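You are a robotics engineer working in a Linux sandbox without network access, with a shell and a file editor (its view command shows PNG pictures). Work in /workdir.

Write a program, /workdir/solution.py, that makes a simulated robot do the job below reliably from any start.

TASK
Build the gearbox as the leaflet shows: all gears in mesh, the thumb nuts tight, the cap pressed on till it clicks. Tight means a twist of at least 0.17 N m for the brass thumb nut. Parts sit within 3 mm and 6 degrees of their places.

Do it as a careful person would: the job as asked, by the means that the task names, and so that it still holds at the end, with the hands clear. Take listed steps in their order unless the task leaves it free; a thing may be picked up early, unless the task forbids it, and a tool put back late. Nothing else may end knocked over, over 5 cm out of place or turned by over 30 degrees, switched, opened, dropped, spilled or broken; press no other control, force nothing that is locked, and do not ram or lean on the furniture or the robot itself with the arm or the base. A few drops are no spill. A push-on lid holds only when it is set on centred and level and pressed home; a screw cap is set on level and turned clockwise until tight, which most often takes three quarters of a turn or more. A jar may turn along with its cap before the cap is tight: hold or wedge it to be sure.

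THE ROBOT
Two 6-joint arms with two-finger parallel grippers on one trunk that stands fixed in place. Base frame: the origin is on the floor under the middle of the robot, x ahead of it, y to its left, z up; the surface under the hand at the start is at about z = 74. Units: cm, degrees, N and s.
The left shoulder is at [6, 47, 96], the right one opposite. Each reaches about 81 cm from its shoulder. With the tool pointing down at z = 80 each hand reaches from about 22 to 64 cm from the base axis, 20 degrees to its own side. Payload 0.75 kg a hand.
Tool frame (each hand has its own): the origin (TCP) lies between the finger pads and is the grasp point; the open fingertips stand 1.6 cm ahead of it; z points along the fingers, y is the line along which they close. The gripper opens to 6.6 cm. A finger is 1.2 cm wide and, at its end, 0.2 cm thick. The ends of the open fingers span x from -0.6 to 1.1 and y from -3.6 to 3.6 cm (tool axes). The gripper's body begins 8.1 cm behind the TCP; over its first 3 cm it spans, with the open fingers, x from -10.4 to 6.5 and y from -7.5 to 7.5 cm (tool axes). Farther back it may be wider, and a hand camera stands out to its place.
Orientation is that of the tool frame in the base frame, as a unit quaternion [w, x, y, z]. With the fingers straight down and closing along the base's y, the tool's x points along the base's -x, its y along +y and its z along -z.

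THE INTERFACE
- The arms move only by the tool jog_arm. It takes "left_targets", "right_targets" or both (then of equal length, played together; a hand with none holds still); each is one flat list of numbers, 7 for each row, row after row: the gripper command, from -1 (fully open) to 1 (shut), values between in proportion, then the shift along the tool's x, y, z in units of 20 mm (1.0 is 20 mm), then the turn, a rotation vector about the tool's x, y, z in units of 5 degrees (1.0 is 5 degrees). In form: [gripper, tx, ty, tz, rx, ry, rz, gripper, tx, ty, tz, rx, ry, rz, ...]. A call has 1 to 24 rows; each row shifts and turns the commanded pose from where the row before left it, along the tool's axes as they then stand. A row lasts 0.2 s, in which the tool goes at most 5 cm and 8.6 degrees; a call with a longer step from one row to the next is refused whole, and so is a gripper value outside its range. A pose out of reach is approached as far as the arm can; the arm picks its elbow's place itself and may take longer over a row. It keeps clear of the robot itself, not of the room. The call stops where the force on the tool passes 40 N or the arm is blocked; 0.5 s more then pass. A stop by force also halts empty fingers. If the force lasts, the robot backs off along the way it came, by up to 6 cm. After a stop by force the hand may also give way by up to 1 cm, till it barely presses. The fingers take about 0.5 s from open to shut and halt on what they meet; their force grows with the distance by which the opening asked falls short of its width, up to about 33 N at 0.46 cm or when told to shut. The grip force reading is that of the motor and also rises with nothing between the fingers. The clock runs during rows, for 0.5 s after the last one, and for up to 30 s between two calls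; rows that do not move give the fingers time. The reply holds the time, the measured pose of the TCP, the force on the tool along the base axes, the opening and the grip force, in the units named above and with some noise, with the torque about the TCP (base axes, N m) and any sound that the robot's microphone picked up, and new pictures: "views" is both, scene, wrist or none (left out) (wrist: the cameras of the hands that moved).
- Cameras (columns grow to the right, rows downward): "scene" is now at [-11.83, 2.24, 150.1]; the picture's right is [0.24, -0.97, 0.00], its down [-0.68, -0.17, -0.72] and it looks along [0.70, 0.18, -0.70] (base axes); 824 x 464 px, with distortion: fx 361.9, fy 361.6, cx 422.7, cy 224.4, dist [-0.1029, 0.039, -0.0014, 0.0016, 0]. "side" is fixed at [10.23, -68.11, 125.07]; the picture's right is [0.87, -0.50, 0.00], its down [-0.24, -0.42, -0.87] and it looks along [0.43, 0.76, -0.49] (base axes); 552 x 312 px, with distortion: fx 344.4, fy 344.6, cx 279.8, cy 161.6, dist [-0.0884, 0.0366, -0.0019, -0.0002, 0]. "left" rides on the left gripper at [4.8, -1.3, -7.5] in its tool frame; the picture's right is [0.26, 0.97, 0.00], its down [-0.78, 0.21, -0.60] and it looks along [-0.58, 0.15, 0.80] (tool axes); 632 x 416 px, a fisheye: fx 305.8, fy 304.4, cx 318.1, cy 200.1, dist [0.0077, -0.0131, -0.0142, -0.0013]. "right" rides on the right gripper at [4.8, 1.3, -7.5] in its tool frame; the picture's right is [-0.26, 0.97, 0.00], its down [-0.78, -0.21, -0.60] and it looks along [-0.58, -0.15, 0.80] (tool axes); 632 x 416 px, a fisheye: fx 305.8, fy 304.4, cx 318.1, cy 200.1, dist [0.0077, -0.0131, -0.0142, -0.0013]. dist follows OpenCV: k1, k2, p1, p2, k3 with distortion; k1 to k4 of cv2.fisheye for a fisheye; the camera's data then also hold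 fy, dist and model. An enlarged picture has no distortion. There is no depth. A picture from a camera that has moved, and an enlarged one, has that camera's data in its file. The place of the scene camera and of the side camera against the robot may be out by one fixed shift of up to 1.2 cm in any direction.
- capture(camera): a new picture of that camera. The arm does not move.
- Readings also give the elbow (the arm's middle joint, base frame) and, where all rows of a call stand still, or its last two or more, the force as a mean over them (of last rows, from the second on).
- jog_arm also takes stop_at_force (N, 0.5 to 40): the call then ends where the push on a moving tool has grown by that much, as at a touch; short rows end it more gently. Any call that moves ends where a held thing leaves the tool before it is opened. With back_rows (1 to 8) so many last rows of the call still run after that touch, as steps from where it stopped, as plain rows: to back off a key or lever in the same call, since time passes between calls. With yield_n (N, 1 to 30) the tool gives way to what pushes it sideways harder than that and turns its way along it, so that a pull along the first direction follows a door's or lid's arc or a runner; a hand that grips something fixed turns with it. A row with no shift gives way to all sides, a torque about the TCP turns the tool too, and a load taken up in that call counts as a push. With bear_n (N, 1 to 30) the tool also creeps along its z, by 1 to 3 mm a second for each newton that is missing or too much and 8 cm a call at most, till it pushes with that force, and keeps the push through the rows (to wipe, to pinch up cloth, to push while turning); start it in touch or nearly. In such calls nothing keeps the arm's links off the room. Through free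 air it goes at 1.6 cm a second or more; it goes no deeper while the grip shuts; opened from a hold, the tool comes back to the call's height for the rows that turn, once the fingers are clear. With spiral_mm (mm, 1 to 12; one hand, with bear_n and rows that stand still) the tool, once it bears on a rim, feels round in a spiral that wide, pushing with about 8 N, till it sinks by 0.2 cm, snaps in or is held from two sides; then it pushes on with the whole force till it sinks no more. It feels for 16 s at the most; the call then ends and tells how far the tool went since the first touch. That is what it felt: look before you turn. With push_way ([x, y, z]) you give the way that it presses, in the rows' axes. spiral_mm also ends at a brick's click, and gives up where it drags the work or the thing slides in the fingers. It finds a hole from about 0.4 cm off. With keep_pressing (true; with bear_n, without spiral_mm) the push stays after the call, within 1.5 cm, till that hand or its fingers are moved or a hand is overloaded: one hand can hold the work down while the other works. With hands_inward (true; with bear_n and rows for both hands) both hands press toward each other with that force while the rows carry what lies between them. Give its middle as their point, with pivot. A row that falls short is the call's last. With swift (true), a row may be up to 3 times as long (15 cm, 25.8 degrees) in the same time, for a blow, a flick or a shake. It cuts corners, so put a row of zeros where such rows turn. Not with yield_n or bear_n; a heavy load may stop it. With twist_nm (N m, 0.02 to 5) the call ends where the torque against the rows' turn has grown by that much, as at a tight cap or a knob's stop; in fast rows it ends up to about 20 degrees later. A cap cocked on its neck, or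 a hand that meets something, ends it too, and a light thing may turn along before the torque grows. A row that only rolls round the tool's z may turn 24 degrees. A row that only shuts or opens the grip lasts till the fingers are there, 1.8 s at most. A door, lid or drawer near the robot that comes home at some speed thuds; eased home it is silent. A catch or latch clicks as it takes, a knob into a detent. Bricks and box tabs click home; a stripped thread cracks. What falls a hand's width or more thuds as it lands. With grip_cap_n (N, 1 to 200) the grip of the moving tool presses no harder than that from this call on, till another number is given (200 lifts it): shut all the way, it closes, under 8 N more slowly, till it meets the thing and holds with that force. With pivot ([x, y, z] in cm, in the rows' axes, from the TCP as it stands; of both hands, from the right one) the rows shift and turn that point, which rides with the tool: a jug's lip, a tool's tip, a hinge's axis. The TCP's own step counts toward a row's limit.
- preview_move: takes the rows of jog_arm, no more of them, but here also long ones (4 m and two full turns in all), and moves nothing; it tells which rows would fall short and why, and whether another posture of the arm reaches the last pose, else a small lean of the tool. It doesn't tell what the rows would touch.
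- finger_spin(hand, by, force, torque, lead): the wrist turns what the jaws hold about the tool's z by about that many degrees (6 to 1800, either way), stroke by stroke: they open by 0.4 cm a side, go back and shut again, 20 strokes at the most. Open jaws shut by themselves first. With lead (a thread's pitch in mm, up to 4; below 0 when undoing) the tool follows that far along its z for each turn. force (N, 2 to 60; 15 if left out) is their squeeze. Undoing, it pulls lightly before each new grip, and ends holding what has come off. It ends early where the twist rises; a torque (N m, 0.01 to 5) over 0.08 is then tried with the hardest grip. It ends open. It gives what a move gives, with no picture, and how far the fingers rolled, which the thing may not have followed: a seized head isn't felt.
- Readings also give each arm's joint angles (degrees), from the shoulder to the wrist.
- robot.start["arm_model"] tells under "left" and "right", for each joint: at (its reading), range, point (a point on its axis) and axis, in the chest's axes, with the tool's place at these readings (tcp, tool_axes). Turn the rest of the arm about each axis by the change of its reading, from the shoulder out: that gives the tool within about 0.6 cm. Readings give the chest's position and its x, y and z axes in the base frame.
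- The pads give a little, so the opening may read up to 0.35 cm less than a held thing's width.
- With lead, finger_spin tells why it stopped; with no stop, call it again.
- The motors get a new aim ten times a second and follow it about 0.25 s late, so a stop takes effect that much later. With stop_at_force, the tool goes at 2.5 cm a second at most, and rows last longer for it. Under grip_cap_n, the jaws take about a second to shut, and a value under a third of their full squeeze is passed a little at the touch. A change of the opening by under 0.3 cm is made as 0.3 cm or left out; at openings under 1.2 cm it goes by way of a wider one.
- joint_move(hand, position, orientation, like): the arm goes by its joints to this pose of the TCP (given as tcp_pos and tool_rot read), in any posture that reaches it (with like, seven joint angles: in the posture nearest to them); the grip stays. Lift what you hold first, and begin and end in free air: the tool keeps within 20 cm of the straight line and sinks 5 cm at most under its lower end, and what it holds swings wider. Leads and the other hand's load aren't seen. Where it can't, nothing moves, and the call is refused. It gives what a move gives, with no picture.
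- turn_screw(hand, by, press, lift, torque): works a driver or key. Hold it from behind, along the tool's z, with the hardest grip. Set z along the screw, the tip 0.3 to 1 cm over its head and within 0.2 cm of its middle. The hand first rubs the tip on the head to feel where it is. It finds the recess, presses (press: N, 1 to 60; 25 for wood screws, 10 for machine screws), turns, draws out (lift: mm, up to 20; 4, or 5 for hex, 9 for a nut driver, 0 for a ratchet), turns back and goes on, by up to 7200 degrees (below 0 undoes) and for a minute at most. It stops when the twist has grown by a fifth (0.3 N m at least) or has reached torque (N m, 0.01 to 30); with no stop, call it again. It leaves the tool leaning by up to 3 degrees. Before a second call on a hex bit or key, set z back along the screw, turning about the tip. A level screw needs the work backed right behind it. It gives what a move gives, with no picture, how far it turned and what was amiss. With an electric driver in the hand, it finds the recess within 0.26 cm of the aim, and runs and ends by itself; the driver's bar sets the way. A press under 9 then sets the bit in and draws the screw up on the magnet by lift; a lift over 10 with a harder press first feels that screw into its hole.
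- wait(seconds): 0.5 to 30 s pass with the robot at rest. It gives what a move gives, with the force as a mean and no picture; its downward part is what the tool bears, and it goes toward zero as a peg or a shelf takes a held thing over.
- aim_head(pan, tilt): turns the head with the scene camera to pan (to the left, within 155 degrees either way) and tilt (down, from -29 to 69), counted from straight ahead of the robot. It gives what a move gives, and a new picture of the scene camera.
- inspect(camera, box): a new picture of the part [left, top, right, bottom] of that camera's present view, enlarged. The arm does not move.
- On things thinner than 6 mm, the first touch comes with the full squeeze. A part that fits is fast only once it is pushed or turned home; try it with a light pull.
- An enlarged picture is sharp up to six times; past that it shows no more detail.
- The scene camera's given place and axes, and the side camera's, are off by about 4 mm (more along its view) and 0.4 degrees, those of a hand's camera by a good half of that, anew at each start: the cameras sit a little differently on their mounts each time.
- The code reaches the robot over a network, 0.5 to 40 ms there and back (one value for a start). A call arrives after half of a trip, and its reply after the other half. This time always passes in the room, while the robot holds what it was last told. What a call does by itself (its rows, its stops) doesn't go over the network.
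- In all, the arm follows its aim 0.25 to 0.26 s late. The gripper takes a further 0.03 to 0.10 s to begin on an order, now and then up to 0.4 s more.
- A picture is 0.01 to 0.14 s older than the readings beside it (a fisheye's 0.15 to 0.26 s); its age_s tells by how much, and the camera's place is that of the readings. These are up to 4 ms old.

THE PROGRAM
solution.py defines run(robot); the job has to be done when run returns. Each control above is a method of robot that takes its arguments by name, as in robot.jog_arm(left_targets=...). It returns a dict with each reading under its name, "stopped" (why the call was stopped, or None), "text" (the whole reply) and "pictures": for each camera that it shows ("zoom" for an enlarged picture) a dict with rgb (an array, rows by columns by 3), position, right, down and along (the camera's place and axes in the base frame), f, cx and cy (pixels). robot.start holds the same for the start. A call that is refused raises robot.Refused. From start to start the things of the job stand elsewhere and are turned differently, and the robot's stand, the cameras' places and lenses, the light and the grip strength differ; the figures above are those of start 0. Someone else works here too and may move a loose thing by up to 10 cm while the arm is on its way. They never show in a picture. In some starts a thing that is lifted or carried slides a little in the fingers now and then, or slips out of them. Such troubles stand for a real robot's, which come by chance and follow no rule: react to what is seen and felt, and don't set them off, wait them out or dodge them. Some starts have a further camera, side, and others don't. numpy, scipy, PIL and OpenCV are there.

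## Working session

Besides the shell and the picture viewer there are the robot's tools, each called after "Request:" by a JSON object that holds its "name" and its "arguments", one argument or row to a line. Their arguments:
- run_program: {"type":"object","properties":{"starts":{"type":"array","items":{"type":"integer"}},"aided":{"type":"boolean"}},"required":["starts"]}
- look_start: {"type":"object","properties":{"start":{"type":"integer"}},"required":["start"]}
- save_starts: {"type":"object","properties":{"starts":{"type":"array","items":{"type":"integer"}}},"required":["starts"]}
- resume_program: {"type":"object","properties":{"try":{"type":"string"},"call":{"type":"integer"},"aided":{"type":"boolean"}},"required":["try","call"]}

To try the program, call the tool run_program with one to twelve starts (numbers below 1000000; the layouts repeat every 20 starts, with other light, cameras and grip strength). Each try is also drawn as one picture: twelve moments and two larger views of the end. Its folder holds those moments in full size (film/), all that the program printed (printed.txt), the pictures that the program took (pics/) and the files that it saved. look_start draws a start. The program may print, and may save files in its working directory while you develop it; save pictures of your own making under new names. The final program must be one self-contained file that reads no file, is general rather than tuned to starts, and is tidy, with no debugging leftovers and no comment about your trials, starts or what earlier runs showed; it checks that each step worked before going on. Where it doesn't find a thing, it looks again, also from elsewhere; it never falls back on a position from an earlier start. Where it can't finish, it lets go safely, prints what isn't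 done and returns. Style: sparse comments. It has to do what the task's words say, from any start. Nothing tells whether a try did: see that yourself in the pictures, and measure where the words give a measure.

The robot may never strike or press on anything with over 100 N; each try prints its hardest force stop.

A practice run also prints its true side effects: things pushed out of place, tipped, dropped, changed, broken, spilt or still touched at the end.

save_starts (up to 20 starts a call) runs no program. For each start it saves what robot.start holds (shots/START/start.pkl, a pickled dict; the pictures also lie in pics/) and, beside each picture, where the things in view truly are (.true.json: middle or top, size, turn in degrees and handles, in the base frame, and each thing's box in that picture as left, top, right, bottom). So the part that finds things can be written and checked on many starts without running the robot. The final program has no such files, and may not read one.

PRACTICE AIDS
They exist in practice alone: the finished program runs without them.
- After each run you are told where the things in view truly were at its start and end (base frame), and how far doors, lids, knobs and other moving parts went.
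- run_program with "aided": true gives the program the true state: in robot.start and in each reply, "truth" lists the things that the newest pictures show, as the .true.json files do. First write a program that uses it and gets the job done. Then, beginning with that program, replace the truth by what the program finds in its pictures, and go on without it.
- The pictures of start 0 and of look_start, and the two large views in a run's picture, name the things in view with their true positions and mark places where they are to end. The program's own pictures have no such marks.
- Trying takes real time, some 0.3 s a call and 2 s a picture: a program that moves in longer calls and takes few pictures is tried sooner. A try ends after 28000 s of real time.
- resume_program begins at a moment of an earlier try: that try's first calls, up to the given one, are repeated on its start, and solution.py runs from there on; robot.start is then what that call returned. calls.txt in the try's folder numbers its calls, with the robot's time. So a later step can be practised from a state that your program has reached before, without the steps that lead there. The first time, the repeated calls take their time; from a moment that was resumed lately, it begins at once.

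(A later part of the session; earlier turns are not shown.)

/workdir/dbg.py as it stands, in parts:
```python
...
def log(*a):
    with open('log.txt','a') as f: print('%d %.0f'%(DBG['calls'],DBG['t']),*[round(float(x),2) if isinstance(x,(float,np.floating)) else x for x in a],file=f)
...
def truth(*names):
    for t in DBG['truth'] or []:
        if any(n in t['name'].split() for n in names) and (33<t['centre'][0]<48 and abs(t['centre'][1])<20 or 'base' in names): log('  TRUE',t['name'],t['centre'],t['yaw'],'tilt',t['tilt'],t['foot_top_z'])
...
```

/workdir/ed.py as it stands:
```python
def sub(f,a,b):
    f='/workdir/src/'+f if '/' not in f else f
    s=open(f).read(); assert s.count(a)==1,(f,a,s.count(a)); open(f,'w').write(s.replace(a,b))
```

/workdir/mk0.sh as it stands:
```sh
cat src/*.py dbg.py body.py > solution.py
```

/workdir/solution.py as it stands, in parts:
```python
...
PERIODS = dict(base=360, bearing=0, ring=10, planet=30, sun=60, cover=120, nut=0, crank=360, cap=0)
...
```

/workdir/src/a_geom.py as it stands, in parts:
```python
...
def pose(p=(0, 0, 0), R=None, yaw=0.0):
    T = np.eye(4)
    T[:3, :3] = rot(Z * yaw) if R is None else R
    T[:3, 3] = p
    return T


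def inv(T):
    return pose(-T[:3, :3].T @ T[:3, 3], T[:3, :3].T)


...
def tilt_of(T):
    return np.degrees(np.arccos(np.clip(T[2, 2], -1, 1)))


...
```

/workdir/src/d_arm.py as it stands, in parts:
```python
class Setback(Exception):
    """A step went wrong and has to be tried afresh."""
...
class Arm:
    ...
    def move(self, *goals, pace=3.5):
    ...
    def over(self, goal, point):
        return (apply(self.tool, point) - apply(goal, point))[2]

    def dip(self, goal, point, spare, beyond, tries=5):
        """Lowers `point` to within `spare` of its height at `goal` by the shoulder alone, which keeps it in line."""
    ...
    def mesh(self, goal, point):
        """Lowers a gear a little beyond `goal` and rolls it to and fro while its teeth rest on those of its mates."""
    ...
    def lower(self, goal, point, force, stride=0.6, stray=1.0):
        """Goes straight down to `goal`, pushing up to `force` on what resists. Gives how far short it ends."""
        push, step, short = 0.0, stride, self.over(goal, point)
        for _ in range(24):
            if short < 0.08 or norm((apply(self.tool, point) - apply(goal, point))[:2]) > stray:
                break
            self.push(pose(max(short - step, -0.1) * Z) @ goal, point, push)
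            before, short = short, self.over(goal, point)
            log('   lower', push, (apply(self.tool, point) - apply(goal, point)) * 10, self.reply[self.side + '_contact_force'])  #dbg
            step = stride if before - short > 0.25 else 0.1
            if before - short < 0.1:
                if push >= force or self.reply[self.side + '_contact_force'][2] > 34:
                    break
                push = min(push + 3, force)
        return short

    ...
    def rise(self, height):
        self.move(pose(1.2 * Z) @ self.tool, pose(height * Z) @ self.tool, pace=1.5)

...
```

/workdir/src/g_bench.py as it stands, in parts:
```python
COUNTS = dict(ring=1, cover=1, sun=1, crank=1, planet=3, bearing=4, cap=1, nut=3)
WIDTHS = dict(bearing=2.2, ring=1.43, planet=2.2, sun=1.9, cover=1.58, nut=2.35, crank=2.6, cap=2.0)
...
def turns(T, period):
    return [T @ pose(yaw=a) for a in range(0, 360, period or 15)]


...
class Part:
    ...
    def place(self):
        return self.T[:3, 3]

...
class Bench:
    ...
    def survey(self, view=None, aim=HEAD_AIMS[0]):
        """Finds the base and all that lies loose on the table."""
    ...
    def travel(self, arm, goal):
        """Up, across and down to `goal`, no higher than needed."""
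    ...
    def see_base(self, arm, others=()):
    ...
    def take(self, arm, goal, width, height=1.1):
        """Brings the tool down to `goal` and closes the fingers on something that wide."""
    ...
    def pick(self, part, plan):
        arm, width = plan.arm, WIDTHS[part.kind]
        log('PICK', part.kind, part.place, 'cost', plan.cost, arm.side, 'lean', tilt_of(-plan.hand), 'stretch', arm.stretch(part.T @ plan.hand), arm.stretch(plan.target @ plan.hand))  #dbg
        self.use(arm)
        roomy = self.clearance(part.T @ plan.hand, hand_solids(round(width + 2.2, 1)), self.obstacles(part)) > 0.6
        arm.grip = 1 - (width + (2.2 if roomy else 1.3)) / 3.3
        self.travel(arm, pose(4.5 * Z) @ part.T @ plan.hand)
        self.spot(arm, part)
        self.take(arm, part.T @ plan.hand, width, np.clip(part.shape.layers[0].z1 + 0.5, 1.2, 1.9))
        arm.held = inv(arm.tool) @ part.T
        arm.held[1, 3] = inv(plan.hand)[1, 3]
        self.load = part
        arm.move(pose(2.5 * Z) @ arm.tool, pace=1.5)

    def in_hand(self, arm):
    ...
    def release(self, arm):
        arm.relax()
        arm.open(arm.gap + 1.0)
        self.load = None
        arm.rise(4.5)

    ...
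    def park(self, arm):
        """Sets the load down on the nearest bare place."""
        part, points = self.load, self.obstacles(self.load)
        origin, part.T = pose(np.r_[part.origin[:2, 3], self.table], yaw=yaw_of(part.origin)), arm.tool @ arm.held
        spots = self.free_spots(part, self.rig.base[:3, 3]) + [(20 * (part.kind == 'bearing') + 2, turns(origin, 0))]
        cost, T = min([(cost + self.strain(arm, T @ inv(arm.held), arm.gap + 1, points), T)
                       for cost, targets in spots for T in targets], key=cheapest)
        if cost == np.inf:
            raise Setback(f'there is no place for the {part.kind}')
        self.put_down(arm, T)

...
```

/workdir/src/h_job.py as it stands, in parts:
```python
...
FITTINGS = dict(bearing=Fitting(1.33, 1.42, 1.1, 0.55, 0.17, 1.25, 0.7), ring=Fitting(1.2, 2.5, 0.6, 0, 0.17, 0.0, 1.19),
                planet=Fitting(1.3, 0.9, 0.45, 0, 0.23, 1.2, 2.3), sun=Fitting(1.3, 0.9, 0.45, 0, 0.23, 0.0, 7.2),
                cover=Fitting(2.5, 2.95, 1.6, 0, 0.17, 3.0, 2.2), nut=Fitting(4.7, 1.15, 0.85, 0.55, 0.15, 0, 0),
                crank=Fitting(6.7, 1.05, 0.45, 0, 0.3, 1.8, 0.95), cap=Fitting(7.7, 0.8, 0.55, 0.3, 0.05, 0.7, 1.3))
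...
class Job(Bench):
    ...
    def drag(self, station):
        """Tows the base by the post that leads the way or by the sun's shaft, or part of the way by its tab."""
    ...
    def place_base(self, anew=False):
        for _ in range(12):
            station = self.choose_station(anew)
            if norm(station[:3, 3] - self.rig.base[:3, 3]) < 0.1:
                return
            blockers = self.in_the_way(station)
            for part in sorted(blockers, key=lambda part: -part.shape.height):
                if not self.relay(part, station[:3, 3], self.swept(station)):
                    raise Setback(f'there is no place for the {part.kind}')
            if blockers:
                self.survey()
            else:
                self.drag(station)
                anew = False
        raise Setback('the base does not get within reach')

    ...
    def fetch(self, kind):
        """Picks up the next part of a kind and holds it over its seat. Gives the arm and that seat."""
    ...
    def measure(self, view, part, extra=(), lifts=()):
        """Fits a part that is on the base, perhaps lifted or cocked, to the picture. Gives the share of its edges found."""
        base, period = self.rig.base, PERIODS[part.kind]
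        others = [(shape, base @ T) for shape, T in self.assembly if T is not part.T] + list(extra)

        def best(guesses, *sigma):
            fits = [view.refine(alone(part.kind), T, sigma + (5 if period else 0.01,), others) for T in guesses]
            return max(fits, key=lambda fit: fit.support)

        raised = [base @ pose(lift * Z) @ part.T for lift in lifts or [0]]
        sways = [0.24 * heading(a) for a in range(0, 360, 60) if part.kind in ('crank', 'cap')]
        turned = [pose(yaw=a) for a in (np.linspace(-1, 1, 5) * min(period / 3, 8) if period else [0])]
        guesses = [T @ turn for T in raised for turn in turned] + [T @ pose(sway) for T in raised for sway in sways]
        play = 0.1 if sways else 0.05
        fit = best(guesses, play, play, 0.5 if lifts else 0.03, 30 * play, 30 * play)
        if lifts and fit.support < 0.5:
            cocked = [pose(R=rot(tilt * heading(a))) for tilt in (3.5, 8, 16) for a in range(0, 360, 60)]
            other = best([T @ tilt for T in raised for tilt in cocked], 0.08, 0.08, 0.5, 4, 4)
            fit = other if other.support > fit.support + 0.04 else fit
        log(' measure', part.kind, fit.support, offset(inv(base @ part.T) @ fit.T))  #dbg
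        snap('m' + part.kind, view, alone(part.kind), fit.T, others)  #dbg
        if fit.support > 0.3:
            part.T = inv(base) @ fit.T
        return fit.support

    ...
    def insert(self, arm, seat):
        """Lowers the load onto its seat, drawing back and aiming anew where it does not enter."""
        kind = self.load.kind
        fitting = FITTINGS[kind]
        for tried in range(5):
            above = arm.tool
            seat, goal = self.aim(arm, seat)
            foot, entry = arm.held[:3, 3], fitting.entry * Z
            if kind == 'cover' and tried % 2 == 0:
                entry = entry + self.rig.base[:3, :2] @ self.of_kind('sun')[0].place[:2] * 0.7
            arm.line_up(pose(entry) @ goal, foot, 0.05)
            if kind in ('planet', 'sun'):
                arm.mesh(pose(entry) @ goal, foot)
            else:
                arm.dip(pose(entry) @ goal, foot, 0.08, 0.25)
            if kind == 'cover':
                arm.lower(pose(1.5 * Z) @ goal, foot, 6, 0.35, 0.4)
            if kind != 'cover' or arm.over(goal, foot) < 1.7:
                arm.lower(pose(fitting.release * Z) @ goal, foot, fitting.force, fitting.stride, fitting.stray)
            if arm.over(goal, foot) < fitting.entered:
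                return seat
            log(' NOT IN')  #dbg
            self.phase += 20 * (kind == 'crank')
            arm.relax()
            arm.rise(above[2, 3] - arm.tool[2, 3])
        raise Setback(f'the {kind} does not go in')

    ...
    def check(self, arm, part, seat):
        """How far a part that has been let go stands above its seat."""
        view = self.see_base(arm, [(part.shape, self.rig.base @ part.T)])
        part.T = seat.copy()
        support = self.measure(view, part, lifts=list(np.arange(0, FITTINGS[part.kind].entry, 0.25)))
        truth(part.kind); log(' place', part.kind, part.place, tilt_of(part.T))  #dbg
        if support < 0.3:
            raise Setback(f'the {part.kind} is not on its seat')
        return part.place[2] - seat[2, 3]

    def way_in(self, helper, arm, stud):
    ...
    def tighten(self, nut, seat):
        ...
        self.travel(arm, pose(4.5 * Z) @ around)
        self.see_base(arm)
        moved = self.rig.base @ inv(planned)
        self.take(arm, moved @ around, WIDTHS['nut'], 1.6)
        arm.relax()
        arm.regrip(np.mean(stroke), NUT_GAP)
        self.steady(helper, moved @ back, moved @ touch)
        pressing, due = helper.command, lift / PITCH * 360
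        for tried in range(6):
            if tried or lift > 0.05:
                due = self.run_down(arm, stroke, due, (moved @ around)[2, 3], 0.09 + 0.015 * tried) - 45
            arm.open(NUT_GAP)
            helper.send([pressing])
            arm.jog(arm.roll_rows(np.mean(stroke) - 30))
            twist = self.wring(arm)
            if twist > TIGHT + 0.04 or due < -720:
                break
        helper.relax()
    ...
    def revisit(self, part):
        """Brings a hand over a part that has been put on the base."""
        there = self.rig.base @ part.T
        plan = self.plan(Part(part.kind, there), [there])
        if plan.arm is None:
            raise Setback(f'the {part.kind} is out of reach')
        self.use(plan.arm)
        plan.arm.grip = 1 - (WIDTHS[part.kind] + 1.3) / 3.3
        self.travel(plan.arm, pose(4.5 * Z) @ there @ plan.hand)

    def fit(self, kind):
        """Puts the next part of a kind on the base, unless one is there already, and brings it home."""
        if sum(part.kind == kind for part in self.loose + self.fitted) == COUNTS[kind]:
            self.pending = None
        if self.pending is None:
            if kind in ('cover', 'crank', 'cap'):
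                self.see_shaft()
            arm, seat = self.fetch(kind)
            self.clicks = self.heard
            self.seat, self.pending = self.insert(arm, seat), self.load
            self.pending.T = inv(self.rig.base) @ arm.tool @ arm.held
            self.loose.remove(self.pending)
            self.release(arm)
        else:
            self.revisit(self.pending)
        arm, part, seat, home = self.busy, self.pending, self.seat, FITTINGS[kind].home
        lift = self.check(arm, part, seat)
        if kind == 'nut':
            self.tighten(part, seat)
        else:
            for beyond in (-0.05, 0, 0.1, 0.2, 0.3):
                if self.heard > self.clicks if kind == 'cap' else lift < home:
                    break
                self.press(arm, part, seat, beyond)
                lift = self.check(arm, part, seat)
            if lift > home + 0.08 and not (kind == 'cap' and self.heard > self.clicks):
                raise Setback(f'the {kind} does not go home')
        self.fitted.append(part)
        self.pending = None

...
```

```bash
cd /workdir && python - <<'EOF'
from ed import sub
sub('h_job.py',"""            if kind in ('planet', 'sun'):
                arm.mesh(pose(entry) @ goal, foot)
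            else:
                arm.dip(pose(entry) @ goal, foot, 0.08, 0.25)
            if kind == 'cover':
                arm.lower(pose(1.5 * Z) @ goal, foot, 6, 0.35, 0.4)
            if kind != 'cover' or arm.over(goal, foot) < 1.7:
                arm.lower(pose(fitting.release * Z) @ goal, foot, fitting.force, fitting.stride, fitting.stray)
""","""            if kind in ('planet', 'sun'):
                arm.mesh(pose(entry) @ goal, foot)
                arm.lower(goal, foot, 6, 0.4, 0.27)
            else:
                arm.dip(pose(entry) @ goal, foot, 0.08, 0.25)
                arm.lower(pose(fitting.release * Z) @ goal, foot, 9 if fitting.release else 6, 0.3 if fitting.release else 0.4, 0.6)
""")
sub('d_arm.py',"before - short > 0.25 else 0.1","before - short > min(0.25, stride / 2) else 0.1")
sub('h_job.py',"""        for tried in range(5):
            above = arm.tool""","""        for tried in range(6):
            above = arm.tool""")
sub('h_job.py',"""        view = self.see_base(arm, [(part.shape, self.rig.base @ part.T)])
        part.T = seat.copy()
        support = self.measure(view, part, lifts=list(np.arange(0, FITTINGS[part.kind].entry, 0.25)))
        truth(part.kind); log(' place', part.kind, part.place, tilt_of(part.T))  #dbg
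        if support < 0.3:
            raise Setback(f'the {part.kind} is not on its seat')
        return part.place[2] - seat[2, 3]
""","""        view, last = self.see_base(arm, [(part.shape, self.rig.base @ part.T)]), part.T
        part.T = seat.copy()
        support = self.measure(view, part, lifts=list(np.arange(0, FITTINGS[part.kind].entry + 0.2, 0.25)))
        truth(part.kind); log(' place', part.kind, part.place, tilt_of(part.T))  #dbg
        if support < 0.3:
            part.T = last
            return np.inf
        return part.place[2] - seat[2, 3]
""")
sub('h_job.py',"""        \"\"\"How far a part that has been let go stands above its seat.\"\"\"""","""        \"\"\"How far a part that has been let go stands above its seat; infinite if it is not there.\"\"\"""")
sub('h_job.py',"""        self.travel(plan.arm, pose(4.5 * Z) @ there @ plan.hand)

""","""        self.travel(plan.arm, pose(4.5 * Z) @ there @ plan.hand)
        return plan

    def deposit(self, arm, seat):
        self.clicks = self.heard
        self.seat, self.pending = self.insert(arm, seat), self.load
        self.pending.T = inv(self.rig.base) @ arm.tool @ arm.held
        self.loose.remove(self.pending)
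        self.release(arm)

    def retake(self, part, plan):
        \"\"\"Lifts a part that has not found its seat.\"\"\"
        part.T, width = self.rig.base @ part.T, WIDTHS[part.kind]
        try:
            self.take(plan.arm, pose(0.2 * Z) @ part.T @ plan.hand, width, 1.8)
        except Setback:
            part.T = inv(self.rig.base) @ part.T
            raise
        self.grasped(plan, part)
        self.loose.append(part)
        self.pending = None
        plan.arm.rise(FITTINGS[part.kind].entry + 2)

""")
sub('g_bench.py',"""        arm.held = inv(arm.tool) @ part.T
        arm.held[1, 3] = inv(plan.hand)[1, 3]
        self.load = part
        arm.move(pose(2.5 * Z) @ arm.tool, pace=1.5)
""","""        self.grasped(plan, part)
        arm.move(pose(2.5 * Z) @ arm.tool, pace=1.5)

    def grasped(self, plan, part):
        plan.arm.held = inv(plan.arm.tool) @ part.T
        plan.arm.held[1, 3] = inv(plan.hand)[1, 3]
        self.load = part
""")
sub('h_job.py',"""            arm, seat = self.fetch(kind)
            self.clicks = self.heard
            self.seat, self.pending = self.insert(arm, seat), self.load
            self.pending.T = inv(self.rig.base) @ arm.tool @ arm.held
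            self.loose.remove(self.pending)
            self.release(arm)
        else:
            self.revisit(self.pending)
        arm, part, seat, home = self.busy, self.pending, self.seat, FITTINGS[kind].home
        lift = self.check(arm, part, seat)
        if kind == 'nut':
""","""            self.deposit(*self.fetch(kind))
        else:
            plan = self.revisit(self.pending)
            if self.check(plan.arm, self.pending, self.seat) > entered + 0.25:
                self.retake(self.pending, plan)
                self.deposit(plan.arm, self.seat)
        arm, part, seat = self.busy, self.pending, self.seat
        lift = self.check(arm, part, seat)
        if lift > entered + 0.25:
            raise Setback(f'the {kind} is not on its seat')
        if kind == 'nut':
""")
sub('h_job.py',"""        if sum(part.kind == kind for part in self.loose + self.fitted) == COUNTS[kind]:
""","""        entered, home = FITTINGS[kind].entered, FITTINGS[kind].home
        if sum(part.kind == kind for part in self.loose + self.fitted) == COUNTS[kind]:
""")
sub('h_job.py',"""                if self.heard > self.clicks if kind == 'cap' else lift < home:
                    break
""","""                if lift == np.inf or (self.heard > self.clicks if kind == 'cap' else lift < home):
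                    break
""")
sub('h_job.py',"np.linspace(-1, 1, 5) * min(period / 3, 8)","np.linspace(-1, 1, 5) * min(0.4 * period, 12)")
sub('h_job.py',"""            if blockers:
                self.survey()
            else:
                self.drag(station)
                anew = False
""","""            if not blockers:
                self.drag(station)
                anew = False
            self.survey()
""")
EOF
grep -h -E " place (bearing|nut|cover|crank|cap|ring|sun)" runs/039_*/log.txt | awk '{k=$4; s=$0; sub(/.*\[/,"",s); sub(/\].*/,"",s); n=split(s,a," "); print k, a[3], $NF}' | sort -k1,1 -k2,2nr | awk '{if(c[$1]++<6) printf "%s %s/%s; ", $1,$2,$3}'; grep -h "measure" runs/039_*/log.txt | awk '{print $4,$5}' | sort -k1,1 -k2,2n | awk '{if($2>0.3 && c[$1]++<5) printf "%s %s; ", $1,$2}'
```

```text
bearing 2.33/0.5; bearing 2.31/1.01; bearing 2.29/0.3; bearing 2.29/0.42; bearing 2.29/0.69; bearing 2.28/1.18; cap 7.92/1.51; cap 7.85/1.71; cap 7.84/0.72; cap 7.83/1.48; cap 7.82/0.33; cap 7.81/0.39; cover 2.56/0.53; cover 2.55/0.85; cover 2.54/0.19; cover 2.54/0.71; cover 2.51/0.4; cover 2.5/0.35; crank 6.91/0.86; crank 6.9/3.8; crank 6.89/6.43; crank 6.86/4.12; crank 6.82/4.68; crank 6.8/3.73; nut 5.41/0.69; nut 5.4/0.33; nut 5.4/0.81; nut 5.39/0.92; nut 5.37/0.54; nut 5.37/0.59; ring 1.32/0.31; ring 1.31/0.1; ring 1.29/0.2; ring 1.28/0.19; ring 1.27/0.04; ring 1.27/0.12; sun 1.46/0.66; sun 1.45/1.47; sun 1.4/0.52; sun 1.4/1.37; sun 1.38/0.54; sun 1.37/0.12; bearing 0.44; bearing 0.52; bearing 0.52; bearing 0.55; bearing 0.57; cap 0.68; cap 0.68; cap 0.7; cap 0.74; cap 0.78; cover 0.64; cover 0.65; cover 0.67; cover 0.73; cover 0.74; crank 0.41; crank 0.52; crank 0.55; crank 0.59; crank 0.61; jog_arm stopped; jog_arm stopped; jog_arm stopped; jog_arm stopped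; jog_arm stopped; nut 0.45; nut 0.47; nut 0.47; nut 0.48; nut 0.48; planet 0.31; planet 0.32; planet 0.33; planet 0.55; planet 0.55; ring 0.57; ring 0.63; ring 0.65; ring 0.67; ring 0.72; stopped in; stopped in; stopped in; sun 0.61; sun 0.61; sun 0.64; sun 0.68; sun 0.69; 
```

```bash
cd /workdir && python - <<'EOF'
from ed import sub
sub('g_bench.py',"turns(origin, 0))]","turns(origin, PERIODS[part.kind]))]")
EOF
sh mk0.sh; python -m py_compile solution.py && echo ok; python -m pyflakes solution.py 2>&1 | head; cp -r src bak/src_040
```

```text
ok
python3.13: No module named pyflakes
```

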